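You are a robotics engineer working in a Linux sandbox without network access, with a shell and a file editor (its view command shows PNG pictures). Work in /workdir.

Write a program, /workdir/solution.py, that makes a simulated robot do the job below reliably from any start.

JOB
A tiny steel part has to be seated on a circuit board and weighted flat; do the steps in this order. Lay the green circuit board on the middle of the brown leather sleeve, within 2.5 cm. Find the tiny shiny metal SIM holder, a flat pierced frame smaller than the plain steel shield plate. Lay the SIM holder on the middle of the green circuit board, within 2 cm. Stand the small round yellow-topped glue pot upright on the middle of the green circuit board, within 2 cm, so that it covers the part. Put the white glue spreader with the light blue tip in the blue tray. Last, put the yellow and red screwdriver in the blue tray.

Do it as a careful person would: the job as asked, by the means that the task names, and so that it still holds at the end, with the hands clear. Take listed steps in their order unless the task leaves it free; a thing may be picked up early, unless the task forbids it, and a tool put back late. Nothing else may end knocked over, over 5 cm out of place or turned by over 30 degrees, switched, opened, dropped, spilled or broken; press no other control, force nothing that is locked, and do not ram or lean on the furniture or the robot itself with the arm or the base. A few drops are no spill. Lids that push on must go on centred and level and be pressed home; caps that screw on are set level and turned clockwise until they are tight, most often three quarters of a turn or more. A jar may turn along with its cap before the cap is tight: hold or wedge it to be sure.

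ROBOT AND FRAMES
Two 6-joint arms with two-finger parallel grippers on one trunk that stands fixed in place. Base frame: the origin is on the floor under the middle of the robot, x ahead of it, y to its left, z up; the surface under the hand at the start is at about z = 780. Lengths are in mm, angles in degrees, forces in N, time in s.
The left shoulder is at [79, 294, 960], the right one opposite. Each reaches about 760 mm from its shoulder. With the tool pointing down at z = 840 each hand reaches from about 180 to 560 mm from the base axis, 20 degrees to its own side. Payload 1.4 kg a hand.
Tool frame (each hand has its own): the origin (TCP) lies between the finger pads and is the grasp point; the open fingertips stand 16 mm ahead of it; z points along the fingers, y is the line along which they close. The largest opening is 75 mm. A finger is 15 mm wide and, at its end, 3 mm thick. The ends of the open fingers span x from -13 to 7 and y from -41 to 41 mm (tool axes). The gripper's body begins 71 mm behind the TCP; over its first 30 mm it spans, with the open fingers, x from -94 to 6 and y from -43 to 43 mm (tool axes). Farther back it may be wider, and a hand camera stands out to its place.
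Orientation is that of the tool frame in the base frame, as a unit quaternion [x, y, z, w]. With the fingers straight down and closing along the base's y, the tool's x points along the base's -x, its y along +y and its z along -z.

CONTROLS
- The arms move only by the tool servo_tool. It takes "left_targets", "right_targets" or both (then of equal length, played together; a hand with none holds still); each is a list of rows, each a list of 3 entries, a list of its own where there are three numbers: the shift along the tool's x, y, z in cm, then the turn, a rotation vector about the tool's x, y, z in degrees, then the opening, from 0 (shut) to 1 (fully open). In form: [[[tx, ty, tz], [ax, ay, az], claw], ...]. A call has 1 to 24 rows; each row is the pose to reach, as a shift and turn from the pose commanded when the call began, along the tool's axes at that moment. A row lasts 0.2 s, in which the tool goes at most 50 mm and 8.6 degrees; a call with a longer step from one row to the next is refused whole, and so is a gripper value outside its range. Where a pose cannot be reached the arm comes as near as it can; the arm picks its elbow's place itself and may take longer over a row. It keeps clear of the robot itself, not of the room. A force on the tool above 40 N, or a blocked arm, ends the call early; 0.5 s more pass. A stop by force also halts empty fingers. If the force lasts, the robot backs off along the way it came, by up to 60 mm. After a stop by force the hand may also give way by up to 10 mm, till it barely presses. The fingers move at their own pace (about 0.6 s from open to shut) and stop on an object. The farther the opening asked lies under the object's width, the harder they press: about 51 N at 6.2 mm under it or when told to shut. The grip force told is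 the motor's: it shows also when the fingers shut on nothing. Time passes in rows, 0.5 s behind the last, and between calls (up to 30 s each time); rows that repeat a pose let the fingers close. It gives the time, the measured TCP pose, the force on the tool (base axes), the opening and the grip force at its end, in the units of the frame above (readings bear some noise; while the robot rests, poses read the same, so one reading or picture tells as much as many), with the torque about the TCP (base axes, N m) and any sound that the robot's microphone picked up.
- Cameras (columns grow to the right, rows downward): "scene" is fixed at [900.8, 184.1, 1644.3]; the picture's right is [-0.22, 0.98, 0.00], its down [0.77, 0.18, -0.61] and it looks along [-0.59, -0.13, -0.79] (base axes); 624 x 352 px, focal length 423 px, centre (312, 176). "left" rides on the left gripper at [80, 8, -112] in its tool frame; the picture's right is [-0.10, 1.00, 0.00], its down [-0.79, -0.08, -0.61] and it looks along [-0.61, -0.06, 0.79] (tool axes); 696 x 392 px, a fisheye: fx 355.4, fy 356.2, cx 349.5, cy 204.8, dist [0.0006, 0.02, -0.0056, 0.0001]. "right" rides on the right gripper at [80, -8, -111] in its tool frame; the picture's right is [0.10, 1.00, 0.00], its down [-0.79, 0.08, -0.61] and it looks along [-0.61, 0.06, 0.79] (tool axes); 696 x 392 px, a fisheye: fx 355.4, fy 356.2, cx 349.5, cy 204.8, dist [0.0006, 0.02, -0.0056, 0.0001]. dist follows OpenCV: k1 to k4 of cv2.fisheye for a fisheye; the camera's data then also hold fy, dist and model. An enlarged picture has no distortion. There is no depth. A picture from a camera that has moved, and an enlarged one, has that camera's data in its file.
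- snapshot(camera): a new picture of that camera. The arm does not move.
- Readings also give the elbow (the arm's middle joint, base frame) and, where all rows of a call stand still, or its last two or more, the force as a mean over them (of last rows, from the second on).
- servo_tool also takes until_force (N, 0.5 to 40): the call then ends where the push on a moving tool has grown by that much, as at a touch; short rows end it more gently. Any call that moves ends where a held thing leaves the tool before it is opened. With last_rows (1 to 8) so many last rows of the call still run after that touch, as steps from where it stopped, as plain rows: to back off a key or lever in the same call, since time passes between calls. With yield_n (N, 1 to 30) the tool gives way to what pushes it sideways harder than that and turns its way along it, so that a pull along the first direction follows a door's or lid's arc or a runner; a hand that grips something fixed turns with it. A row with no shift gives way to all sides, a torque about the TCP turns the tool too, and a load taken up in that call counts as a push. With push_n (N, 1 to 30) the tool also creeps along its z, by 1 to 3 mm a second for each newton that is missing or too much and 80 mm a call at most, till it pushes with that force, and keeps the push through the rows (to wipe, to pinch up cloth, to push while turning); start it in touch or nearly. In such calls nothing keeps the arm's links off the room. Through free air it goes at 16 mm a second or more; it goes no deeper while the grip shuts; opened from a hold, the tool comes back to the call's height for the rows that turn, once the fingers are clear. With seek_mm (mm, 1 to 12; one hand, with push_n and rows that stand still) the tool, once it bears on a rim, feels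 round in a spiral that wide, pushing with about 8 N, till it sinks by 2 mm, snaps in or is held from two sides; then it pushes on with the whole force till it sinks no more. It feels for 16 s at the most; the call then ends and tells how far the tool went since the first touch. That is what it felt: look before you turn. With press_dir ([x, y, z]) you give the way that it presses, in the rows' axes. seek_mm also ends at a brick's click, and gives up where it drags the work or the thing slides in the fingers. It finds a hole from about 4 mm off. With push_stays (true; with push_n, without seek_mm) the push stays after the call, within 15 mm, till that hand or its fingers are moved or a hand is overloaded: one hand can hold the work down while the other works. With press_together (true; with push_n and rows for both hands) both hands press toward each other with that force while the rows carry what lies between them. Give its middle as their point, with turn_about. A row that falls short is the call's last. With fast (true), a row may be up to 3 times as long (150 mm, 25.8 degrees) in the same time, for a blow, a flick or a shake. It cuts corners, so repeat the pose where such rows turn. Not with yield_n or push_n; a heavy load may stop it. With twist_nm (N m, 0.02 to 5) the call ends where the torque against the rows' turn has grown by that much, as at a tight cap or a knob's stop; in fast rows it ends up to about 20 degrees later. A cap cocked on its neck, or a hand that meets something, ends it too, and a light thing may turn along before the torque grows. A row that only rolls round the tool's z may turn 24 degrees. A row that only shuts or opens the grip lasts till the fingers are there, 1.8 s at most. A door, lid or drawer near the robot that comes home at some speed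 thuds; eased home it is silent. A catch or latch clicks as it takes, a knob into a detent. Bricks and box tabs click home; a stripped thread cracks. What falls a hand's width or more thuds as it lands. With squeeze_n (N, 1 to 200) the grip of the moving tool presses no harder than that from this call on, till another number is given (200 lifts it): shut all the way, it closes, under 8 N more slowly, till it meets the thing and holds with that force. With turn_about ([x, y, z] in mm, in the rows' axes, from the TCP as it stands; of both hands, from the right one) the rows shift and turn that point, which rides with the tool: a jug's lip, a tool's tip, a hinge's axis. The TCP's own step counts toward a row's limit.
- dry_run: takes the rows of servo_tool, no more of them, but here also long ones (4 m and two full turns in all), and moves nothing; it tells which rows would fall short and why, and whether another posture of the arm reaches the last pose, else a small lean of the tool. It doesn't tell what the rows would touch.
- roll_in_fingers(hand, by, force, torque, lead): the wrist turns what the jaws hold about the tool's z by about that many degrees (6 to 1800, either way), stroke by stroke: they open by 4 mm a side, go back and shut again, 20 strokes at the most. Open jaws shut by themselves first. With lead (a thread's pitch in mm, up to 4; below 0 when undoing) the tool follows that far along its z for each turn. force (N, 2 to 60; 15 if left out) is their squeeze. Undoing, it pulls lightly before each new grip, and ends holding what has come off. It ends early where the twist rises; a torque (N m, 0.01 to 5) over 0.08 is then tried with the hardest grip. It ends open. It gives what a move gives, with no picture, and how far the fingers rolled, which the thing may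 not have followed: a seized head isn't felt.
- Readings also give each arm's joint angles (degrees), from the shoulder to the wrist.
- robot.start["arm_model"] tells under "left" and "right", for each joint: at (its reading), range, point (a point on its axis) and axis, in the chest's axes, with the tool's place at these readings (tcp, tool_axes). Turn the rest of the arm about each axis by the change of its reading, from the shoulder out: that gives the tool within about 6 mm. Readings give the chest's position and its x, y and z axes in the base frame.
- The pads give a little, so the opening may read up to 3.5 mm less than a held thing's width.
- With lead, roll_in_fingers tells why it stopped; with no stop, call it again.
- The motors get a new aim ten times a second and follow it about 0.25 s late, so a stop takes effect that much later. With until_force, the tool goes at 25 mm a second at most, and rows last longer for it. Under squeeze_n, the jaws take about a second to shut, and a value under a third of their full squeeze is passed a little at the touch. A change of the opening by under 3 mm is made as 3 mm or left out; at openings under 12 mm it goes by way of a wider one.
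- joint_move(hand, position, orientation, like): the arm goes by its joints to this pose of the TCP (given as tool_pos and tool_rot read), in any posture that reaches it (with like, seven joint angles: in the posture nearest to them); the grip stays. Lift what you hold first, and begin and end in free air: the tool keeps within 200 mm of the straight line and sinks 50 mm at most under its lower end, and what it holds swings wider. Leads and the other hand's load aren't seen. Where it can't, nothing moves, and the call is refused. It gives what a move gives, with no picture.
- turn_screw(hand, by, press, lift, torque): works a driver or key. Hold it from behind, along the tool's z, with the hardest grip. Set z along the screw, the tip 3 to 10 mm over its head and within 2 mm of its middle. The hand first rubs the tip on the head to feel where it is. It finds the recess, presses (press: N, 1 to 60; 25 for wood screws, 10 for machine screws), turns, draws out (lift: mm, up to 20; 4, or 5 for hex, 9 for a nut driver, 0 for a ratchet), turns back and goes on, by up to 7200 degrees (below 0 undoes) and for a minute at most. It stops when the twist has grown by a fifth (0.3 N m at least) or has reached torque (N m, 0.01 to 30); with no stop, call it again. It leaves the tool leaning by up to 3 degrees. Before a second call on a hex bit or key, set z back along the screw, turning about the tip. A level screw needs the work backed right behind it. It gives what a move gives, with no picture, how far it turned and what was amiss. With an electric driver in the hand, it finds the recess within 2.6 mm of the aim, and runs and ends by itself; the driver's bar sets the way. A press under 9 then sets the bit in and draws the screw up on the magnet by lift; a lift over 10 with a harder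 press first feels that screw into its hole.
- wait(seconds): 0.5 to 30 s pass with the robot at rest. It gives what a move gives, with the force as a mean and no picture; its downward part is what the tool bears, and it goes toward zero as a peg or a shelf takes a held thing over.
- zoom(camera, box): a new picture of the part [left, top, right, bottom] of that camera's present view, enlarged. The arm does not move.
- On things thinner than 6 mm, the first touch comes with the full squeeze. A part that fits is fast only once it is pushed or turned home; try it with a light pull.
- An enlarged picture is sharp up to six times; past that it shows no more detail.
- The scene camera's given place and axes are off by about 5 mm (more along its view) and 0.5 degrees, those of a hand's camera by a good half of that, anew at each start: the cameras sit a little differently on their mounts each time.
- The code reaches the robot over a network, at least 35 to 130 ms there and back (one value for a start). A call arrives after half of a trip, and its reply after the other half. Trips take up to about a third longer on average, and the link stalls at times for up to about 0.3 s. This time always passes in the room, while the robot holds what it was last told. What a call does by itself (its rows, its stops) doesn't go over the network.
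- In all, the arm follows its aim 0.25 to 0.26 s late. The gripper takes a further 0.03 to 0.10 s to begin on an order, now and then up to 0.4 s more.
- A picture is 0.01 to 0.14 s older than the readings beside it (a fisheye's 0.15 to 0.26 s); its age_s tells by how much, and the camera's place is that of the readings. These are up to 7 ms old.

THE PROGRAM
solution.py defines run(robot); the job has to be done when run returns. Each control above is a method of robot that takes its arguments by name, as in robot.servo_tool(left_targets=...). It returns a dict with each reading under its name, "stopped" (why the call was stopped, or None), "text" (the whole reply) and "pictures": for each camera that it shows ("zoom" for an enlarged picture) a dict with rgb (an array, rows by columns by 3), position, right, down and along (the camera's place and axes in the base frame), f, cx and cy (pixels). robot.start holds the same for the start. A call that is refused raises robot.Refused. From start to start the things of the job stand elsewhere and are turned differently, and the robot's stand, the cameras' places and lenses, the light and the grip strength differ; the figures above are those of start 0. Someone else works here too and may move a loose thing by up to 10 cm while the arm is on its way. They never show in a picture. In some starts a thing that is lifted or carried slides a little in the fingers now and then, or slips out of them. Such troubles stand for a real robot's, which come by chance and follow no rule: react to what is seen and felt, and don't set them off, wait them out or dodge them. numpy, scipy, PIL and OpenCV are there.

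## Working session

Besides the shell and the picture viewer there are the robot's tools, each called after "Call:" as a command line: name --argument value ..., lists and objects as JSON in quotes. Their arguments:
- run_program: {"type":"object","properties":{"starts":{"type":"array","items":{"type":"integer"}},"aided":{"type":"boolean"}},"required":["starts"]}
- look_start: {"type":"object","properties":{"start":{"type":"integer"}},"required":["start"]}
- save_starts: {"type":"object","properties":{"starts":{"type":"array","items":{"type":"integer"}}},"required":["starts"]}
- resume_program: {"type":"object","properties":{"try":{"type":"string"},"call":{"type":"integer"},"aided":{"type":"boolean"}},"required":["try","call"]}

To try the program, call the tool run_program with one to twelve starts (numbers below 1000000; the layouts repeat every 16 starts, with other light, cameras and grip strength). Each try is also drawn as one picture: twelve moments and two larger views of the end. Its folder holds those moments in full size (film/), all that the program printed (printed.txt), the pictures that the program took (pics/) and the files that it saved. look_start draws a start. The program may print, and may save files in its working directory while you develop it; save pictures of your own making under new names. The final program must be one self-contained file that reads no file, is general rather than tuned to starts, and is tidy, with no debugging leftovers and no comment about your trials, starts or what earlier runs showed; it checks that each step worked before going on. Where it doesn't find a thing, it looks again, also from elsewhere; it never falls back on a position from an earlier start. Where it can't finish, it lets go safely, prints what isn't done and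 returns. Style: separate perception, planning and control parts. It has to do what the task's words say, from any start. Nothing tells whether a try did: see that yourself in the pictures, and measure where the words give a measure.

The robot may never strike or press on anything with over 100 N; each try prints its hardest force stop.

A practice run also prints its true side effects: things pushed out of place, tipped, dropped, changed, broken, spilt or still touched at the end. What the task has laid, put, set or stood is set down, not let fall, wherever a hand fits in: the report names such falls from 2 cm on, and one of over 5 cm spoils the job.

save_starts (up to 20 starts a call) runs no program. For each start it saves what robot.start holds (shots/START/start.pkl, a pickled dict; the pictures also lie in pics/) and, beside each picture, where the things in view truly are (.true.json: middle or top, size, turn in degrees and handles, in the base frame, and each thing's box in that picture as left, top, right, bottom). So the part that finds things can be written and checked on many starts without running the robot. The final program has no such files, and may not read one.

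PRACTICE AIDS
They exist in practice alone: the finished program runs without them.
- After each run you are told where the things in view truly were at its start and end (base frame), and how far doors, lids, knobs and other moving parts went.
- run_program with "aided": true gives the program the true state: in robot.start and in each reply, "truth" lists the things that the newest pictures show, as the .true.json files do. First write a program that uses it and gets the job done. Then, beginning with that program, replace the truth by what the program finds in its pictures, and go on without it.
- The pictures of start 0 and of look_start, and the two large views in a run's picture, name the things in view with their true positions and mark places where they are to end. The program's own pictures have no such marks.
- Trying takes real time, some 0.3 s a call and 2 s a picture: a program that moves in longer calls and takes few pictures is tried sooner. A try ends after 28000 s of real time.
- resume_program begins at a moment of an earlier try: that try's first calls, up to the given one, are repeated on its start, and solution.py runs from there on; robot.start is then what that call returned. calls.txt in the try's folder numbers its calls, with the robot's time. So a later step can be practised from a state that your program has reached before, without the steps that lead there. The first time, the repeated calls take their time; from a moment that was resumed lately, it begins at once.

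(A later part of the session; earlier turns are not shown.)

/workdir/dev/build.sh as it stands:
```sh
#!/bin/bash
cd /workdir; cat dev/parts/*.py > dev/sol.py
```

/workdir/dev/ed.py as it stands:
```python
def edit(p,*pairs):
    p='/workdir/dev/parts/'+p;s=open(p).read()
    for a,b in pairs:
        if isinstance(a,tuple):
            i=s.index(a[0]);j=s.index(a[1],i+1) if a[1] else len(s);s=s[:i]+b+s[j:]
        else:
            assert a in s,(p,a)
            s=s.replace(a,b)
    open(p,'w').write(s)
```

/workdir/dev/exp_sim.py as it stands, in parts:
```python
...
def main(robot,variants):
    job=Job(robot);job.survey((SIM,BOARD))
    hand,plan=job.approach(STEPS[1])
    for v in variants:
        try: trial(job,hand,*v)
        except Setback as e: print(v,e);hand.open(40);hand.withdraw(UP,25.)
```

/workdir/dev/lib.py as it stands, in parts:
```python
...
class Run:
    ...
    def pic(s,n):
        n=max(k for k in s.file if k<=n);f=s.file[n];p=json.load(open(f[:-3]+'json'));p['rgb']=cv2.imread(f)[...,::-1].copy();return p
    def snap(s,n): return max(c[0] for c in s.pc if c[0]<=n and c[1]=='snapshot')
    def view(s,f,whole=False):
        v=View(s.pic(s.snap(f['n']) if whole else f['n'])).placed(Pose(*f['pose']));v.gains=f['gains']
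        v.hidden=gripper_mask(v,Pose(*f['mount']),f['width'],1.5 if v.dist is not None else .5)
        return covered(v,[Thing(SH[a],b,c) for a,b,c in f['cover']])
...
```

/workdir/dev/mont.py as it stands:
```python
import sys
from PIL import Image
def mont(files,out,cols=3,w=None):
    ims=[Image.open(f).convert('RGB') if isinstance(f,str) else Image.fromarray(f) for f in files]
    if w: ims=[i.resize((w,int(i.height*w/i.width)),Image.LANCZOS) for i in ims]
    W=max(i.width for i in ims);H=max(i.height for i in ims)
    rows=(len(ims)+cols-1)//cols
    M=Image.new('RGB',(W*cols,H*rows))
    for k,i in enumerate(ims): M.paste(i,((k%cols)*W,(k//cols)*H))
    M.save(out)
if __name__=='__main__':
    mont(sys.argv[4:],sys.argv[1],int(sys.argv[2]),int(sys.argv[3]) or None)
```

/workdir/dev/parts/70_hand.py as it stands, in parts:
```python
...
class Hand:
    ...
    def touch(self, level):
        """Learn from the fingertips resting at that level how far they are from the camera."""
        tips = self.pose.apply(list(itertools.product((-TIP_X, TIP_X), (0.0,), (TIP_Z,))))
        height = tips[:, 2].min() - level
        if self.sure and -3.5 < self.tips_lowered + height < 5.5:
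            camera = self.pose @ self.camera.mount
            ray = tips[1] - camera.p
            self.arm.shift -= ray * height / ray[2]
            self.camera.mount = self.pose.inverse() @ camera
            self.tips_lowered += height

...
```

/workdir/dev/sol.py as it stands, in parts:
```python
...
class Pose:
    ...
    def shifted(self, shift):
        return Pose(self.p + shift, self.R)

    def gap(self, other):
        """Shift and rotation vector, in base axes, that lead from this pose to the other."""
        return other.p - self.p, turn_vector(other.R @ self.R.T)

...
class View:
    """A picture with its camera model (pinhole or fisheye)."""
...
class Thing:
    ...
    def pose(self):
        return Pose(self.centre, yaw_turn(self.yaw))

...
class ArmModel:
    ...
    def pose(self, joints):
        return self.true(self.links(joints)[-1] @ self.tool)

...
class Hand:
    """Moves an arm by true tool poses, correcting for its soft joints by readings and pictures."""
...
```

```bash
cd /workdir
python - <<'E'
import sys;sys.path.insert(0,'/workdir/dev')
from lib import *
for tag in('012_start19','012_start27'):
    r=Run(tag);print(tag)
    for i,c in enumerate(r.calls):
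        if 'squeeze_n' in c[2]:
            h='left' if 'left_targets' in c[2] else 'right'
            print(' shut',c[0],c[2]['squeeze_n'],c[3][h+'_grip_width'],c[3][h+'_grip_force'],end=';')
        if c[3].get('stopped'): print('\n  STOP',c[0],c[3]['stopped'][:60],c[3][h+'_tool_pos'],[(p[3].get(h+'_grip_width'),p[3].get(h+'_grip_force')) for p in r.calls[i-3:i+1]])
    print()
E
grep -E "see" runs/012_start19/trace.txt | awk '{printf "%s%s%s; ",$1,$4,$(NF-4)}'
```

```text
012_start19
 shut 69 7 19.5 6.0; shut 70 7 19.5 6.4; shut 114 4 19.8 4.0; shut 115 4 19.8 2.9; shut 161 12 19.1 13.2; shut 162 12 19.1 13.6; shut 207 4 15.8 4.0; shut 208 4 15.8 4.3; shut 255 7 15.5 6.3; shut 256 7 15.5 6.4; shut 318 7 19.5 7.7; shut 319 7 19.5 8.3; shut 361 7 19.5 6.3; shut 362 7 19.5 6.3; shut 404 7 0.0 26.1; shut 432 4 0.0 39.0; shut 459 12 19.1 12.1; shut 460 12 19.1 11.8; shut 507 4 15.5 5.5; shut 508 4 15.5 5.4;
  STOP 518 stopped in row 3 (right hand): the held thing left the tool; [499.3, -34.8, 828.8] [(15.5, 5.9), (15.5, 5.3), (15.5, 5.8), (0.0, 0.1)]
 shut 589 20 0.0 7.4;
012_start27
 shut 66 7 19.2 10.7; shut 67 7 19.2 10.8;
  STOP 74 stopped in row 3 (left hand): the held thing left the tool;  [531.5, 10.8, 817.6] [(19.2, 10.5), (19.2, 10.6), (19.2, 10.8), (0.0, 0.0)]
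 shut 101 4 19.7 2.6; shut 102 4 19.7 3.1; shut 149 12 19.2 13.5; shut 150 12 19.2 13.9; shut 220 4 15.6 6.7; shut 221 4 15.6 6.6; shut 266 7 15.4 9.7; shut 267 7 15.4 9.8; shut 311 7 19.7 5.3; shut 312 7 19.7 5.6;
  STOP 315 stopped in row 3 (left hand): the held thing left the tool;  [511.9, 14.5, 802.0] [(19.7, 5.6), (19.4, 4.9), (19.4, 4.9), (0.0, 0.0)]
 shut 338 7 19.4 7.2; shut 339 7 19.4 7.4; shut 389 7 19.4 6.0; shut 390 7 19.4 6.7; shut 435 4 19.4 6.8; shut 436 4 19.4 7.0;
  STOP 439 stopped in row 2 (left hand): the held thing left the tool;  [507.9, 15.4, 802.1] [(19.4, 7.0), (19.4, 6.8), (19.4, 6.8), (1.0, 0.1)]
 shut 463 12 19.2 13.9; shut 464 12 19.2 13.9; shut 510 4 15.6 6.2; shut 511 4 15.6 6.3; shut 564 20 0.0 0.1;
29r16s0.74; 32r70d[; 47r16s0.70; 68r16s0.71; 99r70d[; 113r16s0.71; 146r70d[; 160r16s0.71; 192r70d[; 206r16s0.73; 240r70d[; 254r16s0.73; 285r70d[; 296r16s0.70; 317r16s0.72; 348r70d[; 360r16s0.70; 392r70d[; 403r16s0.70; 416r70d[; 431r16s0.70; 444r70s0.53; 458r16s0.78; 491r70s0.61; 506r16s0.81; 528r70d[; 541r16d[; 564r16636s/934; 564r115s0.47; 588r16s0.50; 
```

```bash
cd /workdir; python dev/lib.py 012_start19 5 310 317 360 403 431 444 458 506 541 588 75
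```

```text
(no output)
```

View /tmp/a.png

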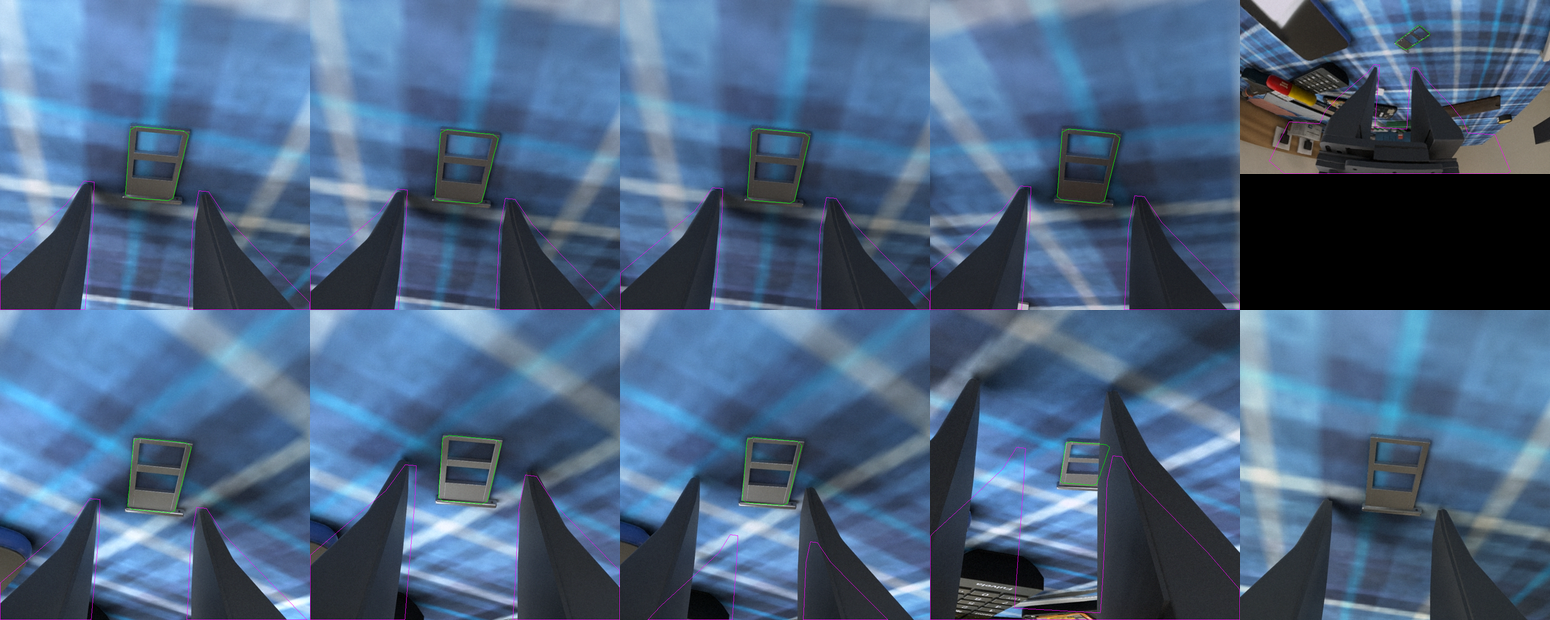

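```bash
cd /workdir; python - <<'E'
import sys;sys.path.insert(0,'/workdir/dev')
from lib import *
r=Run('012_start19')
for n in(458,506,541,588):
    z=r.pic(n);s=r.pic(r.snap(n));print(n,r.snap(n),r.call[n][1],np.array(r.call[n][2].get('box')),np.degrees(View(s).pose.gap(View(z).pose)[1]),View(s).pose.gap(View(z).pose)[0],z['f'],z['cx'],z['cy'],z['rgb'].shape)
import collections
for tag in('009_start0','010_start12','010_start27','012_start19'):
    r=Run(tag);out=[]
    for c in r.pc:
        if c[1]=='zoom' and c[0]>5:
            a=np.linalg.norm(np.degrees(View(r.pic(r.snap(c[0]))).pose.gap(View(r.pic(c[0])).pose)[1]))
            if a>.2: out.append((c[0],c[2]['camera'],round(a,1),np.array(c[2]['box']).astype(int).tolist()))
    print(tag,len(out),out[:8])
E
```

```text
458 457 zoom [243.5  22.3 465.  243.8] [0. 0. 0.] [0. 0. 0.] 982.9 331.8 578.8 (696, 696, 3)
506 505 zoom [247.3  58.9 448.5 260.2] [-0. -0.  0.] [0. 0. 0.] 1128.0 353.7 508.9 (696, 696, 3)
541 540 zoom [255.4  40.6 472.9 258.1] [-0. -0.  0.] [0. 0. 0.] 1019.5 297.8 532.1 (696, 696, 3)
588 587 zoom [279.  111.5 469.1 301.5] [-0.  0.  0.] [0. 0. 0.] 1224.7 254.3 341.3 (696, 696, 3)
009_start0 0 []
010_start12 0 []
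010_start27 0 []
012_start19 0 []
```

```bash
cd /workdir; awk '$1>=490' runs/012_start19/trace.txt | cut -c1-170 | head -40
```

```text
491 557s/818 look right True d[ 0.7 -9.  -4.3] E[ 0.4  1.2 -0. ]
491 557s/819 see r70 holder [498.9 -43.1 781. ] y-151 s0.61 d[-1.  -1.1  0. ]
493 561s/823 settle 2 err[-0.3  1.5 -0.6] [ 0.3  0.  -0.1] lag[-4.   0.1 -7.6]
503 571s/833 lower 10 err[ 0.4  0.4 -1.6] [ 0.2 -0.1  0.1] p[496.6 -44.2 795.3] lag[ 1.1  2.4 12.4] F[-3 -1  3] w34.3 f0.0
505 572s/836 look right True d[ 0.7 -8.  -2.8] E[ 0.4  1.1 -0.1]
505 572s/836 touch 1.8
506 572s/838 see r16 holder [498.7 -42.7 781. ] y-151 s0.81 d[-0.2  0.4  0. ]
508 577s/844 shut 2 p[498.2 -43.9 796.8] lag[ 2.7  1.7 12.4] F[0 0 4] w15.5 f5.4
516 586s/863 withdraw 8 p[496.9 -43.9 810.6] lag[ -3.6  -1.6 -10.2] F[ 0  0 -3] w15.5 f5.3
524 596s/874 withdraw 5 p[499.3 -42.7 847.8] lag[ -2.2  -1.6 -10.8] F[ 5  3 -2] w39.9 f0.1
528 600s/879 look right True d[ 6.  -1.2 -3.5] E[1.1 0.9 0.4]
528 600s/879 see r70 holder [501.5 -44.  781. ] y-153 s0.58 d[ 2.8 -1.3  0. ]
530 605s/883 settle 2 err[ 0.8 -0.2  1.4] [ 0.2 -0.1 -0.1] lag[0.7 1.  5.4]
537 612s/892 lower 7 err[ 0.5  1.  -0.6] [ 0.1 -0.2  0.1] p[513.7 -36.9 796.2] lag[ 3.5  2.6 12.1] F[0 0 4] w34.0 f0.0
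540 613s/897 look right True d[11.6  0.1 -1.6] E[1.5 0.8 1. ]
540 613s/897 touch 4.4
541 613s/899 see r16 holder [501.7 -44.9 781. ] y-153 s0.76 d[ 0.1 -0.9  0. ]
548 622s/910 withdraw 7 p[522.2 -33.8 806. ] lag[-3.  -2.5 -9. ] F[ 0 -1 -2] w34.0 f0.0
550 624s/913 settle 2 err[-0.   0.2 -0.1] [-0.1 -0.3 -0.1] lag[-1.5 -1.6 -7.5]
560 635s/926 lower 10 err[ 1.5  0.8 -1.2] [ 0.1 -0.2 -0. ] p[514.8 -38.1 795.6] lag[ 5.   3.5 12.7] F[0 1 4] w34.0 f0.1
563 636s/932 look right False d[15.1  2.2 -4.2] E[1.5 0.8 1. ]
563 636s/932 touch 4.4
564 636s/934 see r16 None holder
564 636s/935 see r115 holder [472.7 -74.5 781. ] y-155 s0.47 d[-29.  -29.6   0. ]
572 647s/949 withdraw 8 p[516.5 -37.5 811.7] lag[ 0.1 -0.8 -7.3] F[ 4  2 -1] w34.0 f0.2
574 650s/953 settle 2 err[ 0.6 -0.2  0.5] [-0.2  0.  -0.1] lag[-2.8  0.7 -5.8]
584 660s/965 lower 10 err[-0.3  0.1 -1.9] [-0.1  0.1 -0.1] p[484.3 -68.8 794.9] lag[-0.7  0.4 11.1] F[-6 -4  5] w34.0 f0.2
587 662s/969 look right False d[15.1  2.2 -4.2] E[1.5 0.8 1. ]
587 662s/969 touch 4.4
588 662s/971 see r16 holder [472.8 -73.9 781. ] y-154 s0.50 d[0.  0.6 0. ]
589 666s/974 shut 1 p[486.7 -71.4 794.7] lag[ 1.7 -1.7 10.9] F[-5 -2  5] w0.0 f7.4
597 675s/985 withdraw 7 p[485.2 -72.3 817. ] lag[ -2.4  -3.1 -10.3] F[ 0  0 -2] w39.9 f0.0
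```

```bash
cd /workdir; grep " fit " runs/012_start19/trace.txt | awk '{printf "%s %s %s %s%s%s%s; ",$1,$4,$5,$6,$7,$8,$9}'; echo; python - <<'E'
import sys;sys.path.insert(0,'/workdir/dev')
from lib import *
r=Run('012_start19')
ims=[r.pic(n)['rgb'] for n in(2,4)]
mont(ims,'/tmp/a.png',2,600)
E
```

```text
2 left True [80.88.1-112.4]; 4 right True [78.3-7.1-111.3]; 
```

View /tmp/a.png

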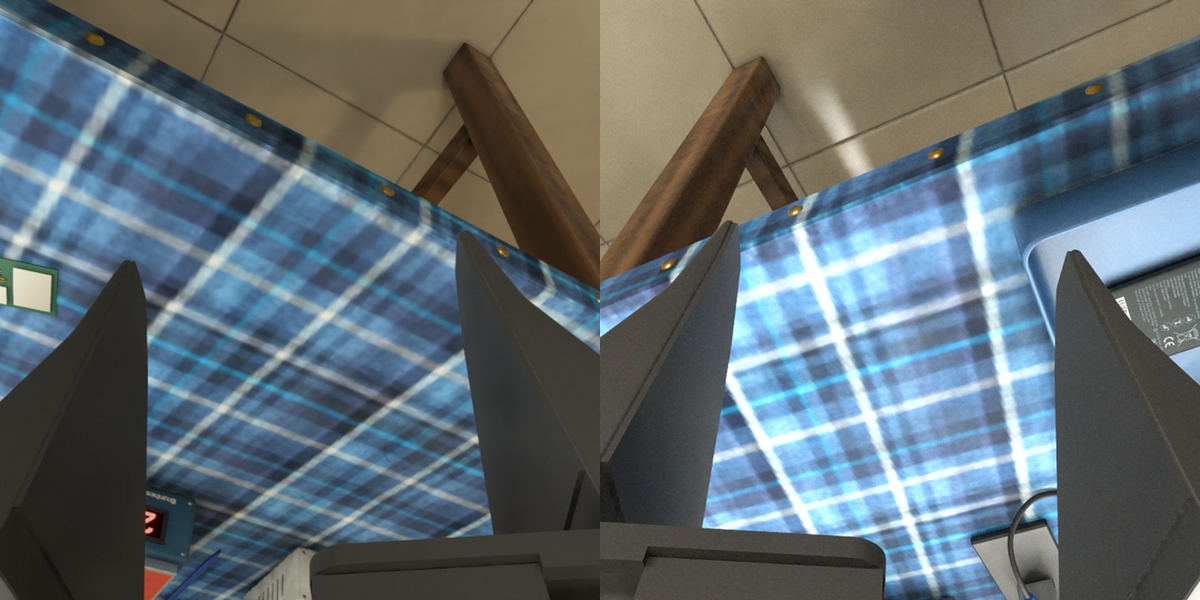

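```bash
cd /workdir; python - <<'E'
import sys;sys.path.insert(0,'/workdir/dev')
from lib import *
r=Run('012_start19')
print(['%d:%.0e'%(f['n'],abs(np.linalg.det(f['mount'][1])-1)) for f in r.finds[::2]])
from ed import edit
edit('70_hand.py',(('            camera = self.pose @ self.camera.mount','            self.tips_lowered +='),'''            ray = tips[1] - self.camera.view.pose.p
            self.arm.shift -= ray * height / ray[2]
            self.camera.mount = self.camera.mount.shifted(ray @ self.pose.R * height / ray[2])
'''))
E
dev/build.sh
cat > solution.py <<'E'
import sys; sys.path.insert(0,'/workdir/dev')
import devlog,exp_sim
V=[(-2,25,4,5),(-2,12,3,5),(-2,0,0,5),(-16.3,0,0,7),(-2,25,4,8),(-2,0,0,8),(-2,35,4,5),(-2,12,3,8),(-16.3,0,0,7),(-2,25,4,3),(-2,0,0,3),(-2,25,4,5),(-2,0,0,5),(-16.3,0,0,12),(-2,0,0,12),(-2,25,4,12)]
def run(robot): devlog.run(robot,lambda r:exp_sim.main(r,V))
E
```

```text
['29:3e-16', '47:6e-15', '99:3e-14', '146:4e-13', '192:6e-12', '240:8e-11', '285:1e-09', '317:1e-07', '360:1e-06', '403:2e-05', '431:2e-04', '458:2e-03', '506:2e-02', '541:2e-01', '564:2e-01']
```

Call:
run_program --starts '[2,6]' --aided true

```text
start 2: the program ran to its end; ended at 843 s after 761 calls; force stops 0; side effects: none; picture: runs/013_start2/film.png
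truly, at the start (base frame, mm): green circuit board middle [358.0, 336.0, 781.0], turned 102.0 degrees; brown leather phone sleeve middle [457.0, 106.0, 782.0], turned 92.0 degrees; sim holder middle [384.0, 22.0, 781.0], turned -68.0 degrees; screen glue pot middle [476.0, 294.0, 786.0], turned -123.0 degrees; glue spreader middle [399.0, -53.0, 786.0], turned -32.0 degrees; parts tray top [420.0, -270.0, 783.0], turned 0.0 degrees; yellow and red screwdriver middle [688.0, 7.0, 808.0], turned -75.0 degrees; black circuit board middle [420.0, -200.0, 785.0], turned 5.0 degrees; parts tray middle [420.0, -270.0, 800.0], turned 0.0 degrees; spare phone battery middle [420.0, -320.0, 786.0], turned 2.0 degrees; white corner bracket middle [595.0, 63.0, 781.0], turned -90.0 degrees; cell tester middle [605.0, 265.0, 794.0], turned -90.0 degrees; mobile phone middle [597.0, -126.0, 784.0], turned 2.0 degrees; cell tester slider middle [623.0, 293.0, 807.0], slid to -0.0 (shut 0.0, open 4.0); phone battery middle [646.0, 126.0, 786.0], turned -125.0 degrees; heating plate dial middle [586.0, 373.0, 811.0], turned to 0.0 degrees (shut 0.0, open 270.0)
truly, at the end (base frame, mm): green circuit board middle [358.0, 336.0, 781.0], turned 102.0 degrees; brown leather phone sleeve middle [457.0, 106.0, 782.0], turned 92.0 degrees; sim holder middle [379.0, 32.0, 781.0], turned -84.0 degrees; screen glue pot middle [476.0, 294.0, 786.0], turned -123.0 degrees; glue spreader middle [399.0, -53.0, 786.0], turned -32.0 degrees; parts tray top [420.0, -270.0, 783.0], turned 0.0 degrees; yellow and red screwdriver middle [688.0, 7.0, 808.0], turned -75.0 degrees; white corner bracket middle [595.0, 63.0, 781.0], turned -90.0 degrees; black circuit board middle [420.0, -200.0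, 785.0], turned 5.0 degrees; remote list key middle [623.0, 2.0, 797.0], slid to -0.0 (shut 0.0, open 1.0); remote number zero key middle [625.0, -14.0, 797.0], slid to -0.0 (shut 0.0, open 1.0); remote last key middle [627.0, -30.0, 797.0], slid to -0.0 (shut 0.0, open 1.0); remote number seven key middle [634.0, 3.0, 797.0], slid to -0.0 (shut 0.0, open 1.0); remote number eight key middle [636.0, -12.0, 797.0], slid to -0.0 (shut 0.0, open 1.0); remote number nine key middle [638.0, -28.0, 797.0], slid to -0.0 (shut 0.0, open 1.0); remote number four key middle [646.0, 5.0, 797.0], slid to -0.0 (shut 0.0, open 1.0)
truly, parts that move: cell tester slider slides from 0 (shut) to 4 (open) mm: -0 at the start, -0 to -0 on the way, -0 at the end; heating plate dial turns from 0 (shut) to 270 (open) degrees: 0 at the start, 0 to 0 on the way, 0 at the end; charger start key slides from 0 (shut) to 2 (open) mm: -0 at the start, -0 to -0 on the way, -0 at the end; tweezers upper leg turns from 0 (shut) to 3 (open) degrees: -0 at the start, -0 to -0 on the way, -0 at the end; remote last key slides from 0 (shut) to 1 (open) mm: -0 at the start, -0 to -0 on the way, -0 at the end; remote list key slides from 0 (shut) to 1 (open) mm: -0 at the start, -0 to -0 on the way, -0 at the end; remote number zero key slides from 0 (shut) to 1 (open) mm: -0 at the start, -0 to -0 on the way, -0 at the end; remote number seven key slides from 0 (shut) to 1 (open) mm: -0 at the start, -0 to -0 on the way, -0 at the end
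-2 25 4 5 k 0 miss [-0.2 -1.4  0.1] w 15.5 7.7 15.5 tips 1.3
-2 12 3 5 k 0 miss [ 0.4  0.2 -0.1] w 15.5 7.6 lift tips 0.4
-2 0 0 5 k 0 miss [-0.4 -0.3 -0. ] w 15.6 5.5 15.6 tips 0.1
-16.3 0 0 7 k 0 miss [ 0.4 -0.6 -0. ] w 19.6 7.4 19.6 tips 0.0
-2 25 4 8 k 0 miss [ 0.5  0.1 -0.2] w 15.6 5.9 15.6 tips 0.8
-2 0 0 8 k 0 miss [-0.3 -0.4 -0. ] w 15.5 7.2 lift tips -0.3
-2 35 4 5 k 0 miss [-1.   0.7  0.7] w 15.5 9.2 15.5 tips 0.8
-2 12 3 8 k 0 miss [ 1.  -1.2 -0.2] w 15.5 6.9 lift tips -0.7
-16.3 0 0 7 k 0 miss [-0.3 -0.5 -0. ] w 19.0 10.5 19.0 tips -1.2
-2 25 4 3 k 0 miss [-0.2 -2.   0.1] w 24.3 2.1 15.6 tips -0.5
-2 0 0 3 k 0 miss [-0.7 -0.4 -0. ] w 15.6 6.0 15.6 tips -1.7
-2 25 4 5 k 0 miss [ 0.4 -0.5 -0.2] w 15.5 8.3 15.5 tips -0.8
-2 0 0 5 k 0 miss [-0.9  0.6 -0. ] w 15.6 4.9 15.6 tips -2.1
-16.3 0 0 12 k 2 miss [ 0.9 -0.4 -0. ] w 19.2 15.3 19.2 tips -2.1
-2 0 0 12 k 2 miss [-0.2  0.2 -0. ] w 15.5 7.9 lift tips -2.0
-2 25 4 12 k 0 miss [ 0.   0.4 -0. ] w 15.1 13.6 15.1 tips -1.3

start 6: the program ran to its end; ended at 838 s after 746 calls; force stops 1, the hardest at 40 N; side effects: none; picture: runs/013_start6/film.png
truly, at the start (base frame, mm): green circuit board middle [502.0, 447.0, 781.0], turned -134.0 degrees; brown leather phone sleeve middle [479.0, 148.0, 782.0], turned -86.0 degrees; sim holder middle [406.0, 20.0, 781.0], turned 96.0 degrees; screen glue pot middle [361.0, 242.0, 786.0], turned 139.0 degrees; glue spreader middle [479.0, -1.0, 786.0], turned -43.0 degrees; parts tray top [420.0, -270.0, 783.0], turned 0.0 degrees; yellow and red screwdriver middle [688.0, 7.0, 808.0], turned -75.0 degrees; black circuit board middle [420.0, -200.0, 785.0], turned 5.0 degrees; parts tray middle [420.0, -270.0, 800.0], turned 0.0 degrees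; cell tester middle [605.0, 265.0, 794.0], turned -90.0 degrees; heating plate dial middle [586.0, 373.0, 811.0], turned to 0.0 degrees (shut 0.0, open 270.0); cell tester slider middle [623.0, 293.0, 807.0], slid to -0.0 (shut 0.0, open 4.0); white corner bracket middle [595.0, 63.0, 781.0], turned -90.0 degrees; spare phone battery middle [420.0, -320.0, 786.0], turned 2.0 degrees; phone battery middle [646.0, 126.0, 786.0], turned -125.0 degrees; mobile phone middle [597.0, -126.0, 784.0], turned 2.0 degrees
truly, at the end (base frame, mm): green circuit board middle [502.0, 447.0, 781.0], turned -134.0 degrees; brown leather phone sleeve middle [479.0, 148.0, 782.0], turned -86.0 degrees; sim holder middle [386.0, 29.0, 781.0], turned 90.0 degrees; screen glue pot middle [361.0, 242.0, 786.0], turned 139.0 degrees; glue spreader middle [479.0, -1.0, 786.0], turned -43.0 degrees; parts tray top [420.0, -270.0, 783.0], turned 0.0 degrees; yellow and red screwdriver middle [688.0, 7.0, 808.0], turned -75.0 degrees; white corner bracket middle [595.0, 63.0, 781.0], turned -90.0 degrees; black circuit board middle [420.0, -200.0, 785.0], turned 5.0 degrees; remote list key middle [623.0, 2.0, 797.0], slid to -0.0 (shut 0.0, open 1.0); remote number zero key middle [625.0, -14.0, 797.0], slid to -0.0 (shut 0.0, open 1.0); remote last key middle [627.0, -30.0, 797.0], slid to -0.0 (shut 0.0, open 1.0); remote number seven key middle [634.0, 3.0, 797.0], slid to -0.0 (shut 0.0, open 1.0); remote number eight key middle [636.0, -12.0, 797.0], slid to -0.0 (shut 0.0, open 1.0); remote number four key middle [646.0, 5.0, 797.0], slid to -0.0 (shut 0.0, open 1.0); mobile phone middle [597.0, -126.0, 784.0], turned 2.0 degrees
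truly, parts that move: heating plate dial turns from 0 (shut) to 270 (open) degrees: 0 at the start, 0 to 0 on the way, 0 at the end; cell tester slider slides from 0 (shut) to 4 (open) mm: -0 at the start, -0 to -0 on the way, -0 at the end; charger start key slides from 0 (shut) to 2 (open) mm: -0 at the start, -0 to -0 on the way, -0 at the end; tweezers upper leg turns from 0 (shut) to 3 (open) degrees: -0 at the start, -0 to -0 on the way, -0 at the end; remote volume up key slides from 0 (shut) to 1 (open) mm: -0 at the start, -0 to -0 on the way, -0 at the end; remote list key slides from 0 (shut) to 1 (open) mm: -0 at the start, -0 to -0 on the way, -0 at the end; remote number zero key slides from 0 (shut) to 1 (open) mm: -0 at the start, -0 to -0 on the way, -0 at the end; remote last key slides from 0 (shut) to 1 (open) mm: -0 at the start, -0 to -0 on the way, -0 at the end
-2 25 4 5 k 0 miss [-1.4  0.8  0.7] w 15.5 7.9 15.5 tips 0.1
-2 12 3 5 k 1 miss [-0.8 -1.2  0.2] w 15.4 8.0 lift tips -0.7
-2 0 0 5 k 0 miss [-0.2 -0.9 -0. ] w 15.5 7.3 lift tips -1.1
-16.3 0 0 7 k 0 miss [ 0.8 -1.  -0. ] w 19.4 7.4 19.5 tips -1.0
-2 25 4 8 k 0 miss [-1.2  0.6  0.5] w 15.3 11.5 15.3 tips -0.3
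-2 0 0 8 k 0 miss [ 1.2 -0.3 -0. ] w 15.3 12.6 lift tips -1.6
-2 35 4 5 k 1 miss [-0.9 -2.8  0.7] w 15.5 7.4 15.5 tips -0.7
-2 12 3 8 k 2 miss [-0.3 -0.2  0.1] w 15.6 5.3 lift tips -1.9
-16.3 0 0 7 k 0 miss [ 0.5 -0.2 -0. ] w 19.5 7.0 19.5 tips -2.2
-2 25 4 3 k 0 miss [-1.   1.1  0.4] w 15.7 3.9 15.7 tips -1.4
-2 0 0 3 k 0 miss [-0.3 -0.3 -0. ] w 15.5 7.6 lift tips -2.7
-2 25 4 5 k 0 miss [-1.2  0.2  0.6] w 15.5 7.9 lift tips -1.9
-2 0 0 5 k 0 miss [ 0.7 -1.6 -0. ] w 15.5 7.0 lift tips -3.1
-16.3 0 0 12 k 1 miss [-0.3 -1.  -0. ] w 19.2 14.8 19.2 tips -3.2
-2 0 0 12 k 1 miss [-0.6  0.  -0. ] w 15.2 15.5 lift tips -3.2
-2 25 4 12 k 0 miss [-0.6  1.   0.3] w 15.1 14.8 lift tips -2.3
```

```bash
cd /workdir
python - <<'E'
import sys;sys.path.insert(0,'/workdir/dev')
from lib import *
r=Run('013_start6')
for i,c in enumerate(r.calls):
    if c[3].get('stopped'):
        h='left' if 'left_targets' in c[2] else 'right'
        print(c[0],c[3]['stopped'][:90],c[3][h+'_tool_pos'],[(p[3].get(h+'_grip_width'),p[3].get(h+'_grip_force'),p[3].get(h+'_contact_force')) for p in r.calls[i-1:i+1]])
E
```

```text
126 stopped in row 3 (left hand): the held thing left the tool; the commanded pose is now the  [404.4, 10.7, 806.7] [(15.4, 7.1, [-2.5, 2.3, 0.8]), (0.0, 8.6, [0.5, 0.2, 0.0])]
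154 stopped in row 2 (left hand): the held thing left the tool; the commanded pose is now the  [400.5, 14.0, 801.4] [(15.5, 6.9, [-3.2, 2.7, 0.2]), (0.0, 2.9, [-0.5, 0.1, 0.8])]
272 stopped in row 2 (left hand): the held thing left the tool; the commanded pose is now the  [396.4, 12.6, 801.3] [(15.3, 12.1, [-5.4, 4.1, 0.3]), (0.0, 29.6, [1.6, 0.1, -1.0])]
408 stopped in row 3 (left hand): the held thing left the tool; the commanded pose is now the  [397.5, 15.6, 803.4] [(15.5, 4.6, [-0.1, -0.2, 0.3]), (0.0, 19.0, [0.2, -0.4, -0.2])]
528 stopped in row 2 (left hand): the held thing left the tool; the commanded pose is now the  [391.9, 16.1, 802.4] [(15.5, 7.1, [-1.6, 0.5, -0.7]), (6.5, 0.1, [0.3, -0.5, 0.1])]
557 stopped in row 3 (left hand): the held thing left the tool; the commanded pose is now the  [386.4, 17.5, 804.2] [(15.4, 7.0, [-0.1, 1.8, 0.3]), (6.3, 0.0, [-2.1, 1.1, -1.8])]
586 stopped in row 2 (left hand): the held thing left the tool; the commanded pose is now the  [387.9, 20.2, 800.6] [(15.5, 7.6, [-4.6, 3.5, 1.0]), (0.0, 0.4, [-2.8, 2.2, -0.6])]
711 stopped in row 2 (left hand): the held thing left the tool; the commanded pose is now the  [388.3, 18.1, 801.3] [(15.2, 15.0, [-3.4, 2.2, 0.8]), (2.2, 0.2, [-1.6, 1.6, 0.6])]
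740 stopped in row 3 (left hand): the force on the tool passed its limit at 40 N (the readings [386.8, 15.8, 809.2] [(15.0, 15.2, [-0.8, 1.5, -0.8]), (2.2, 0.0, [3.3, -2.7, 1.5])]
```

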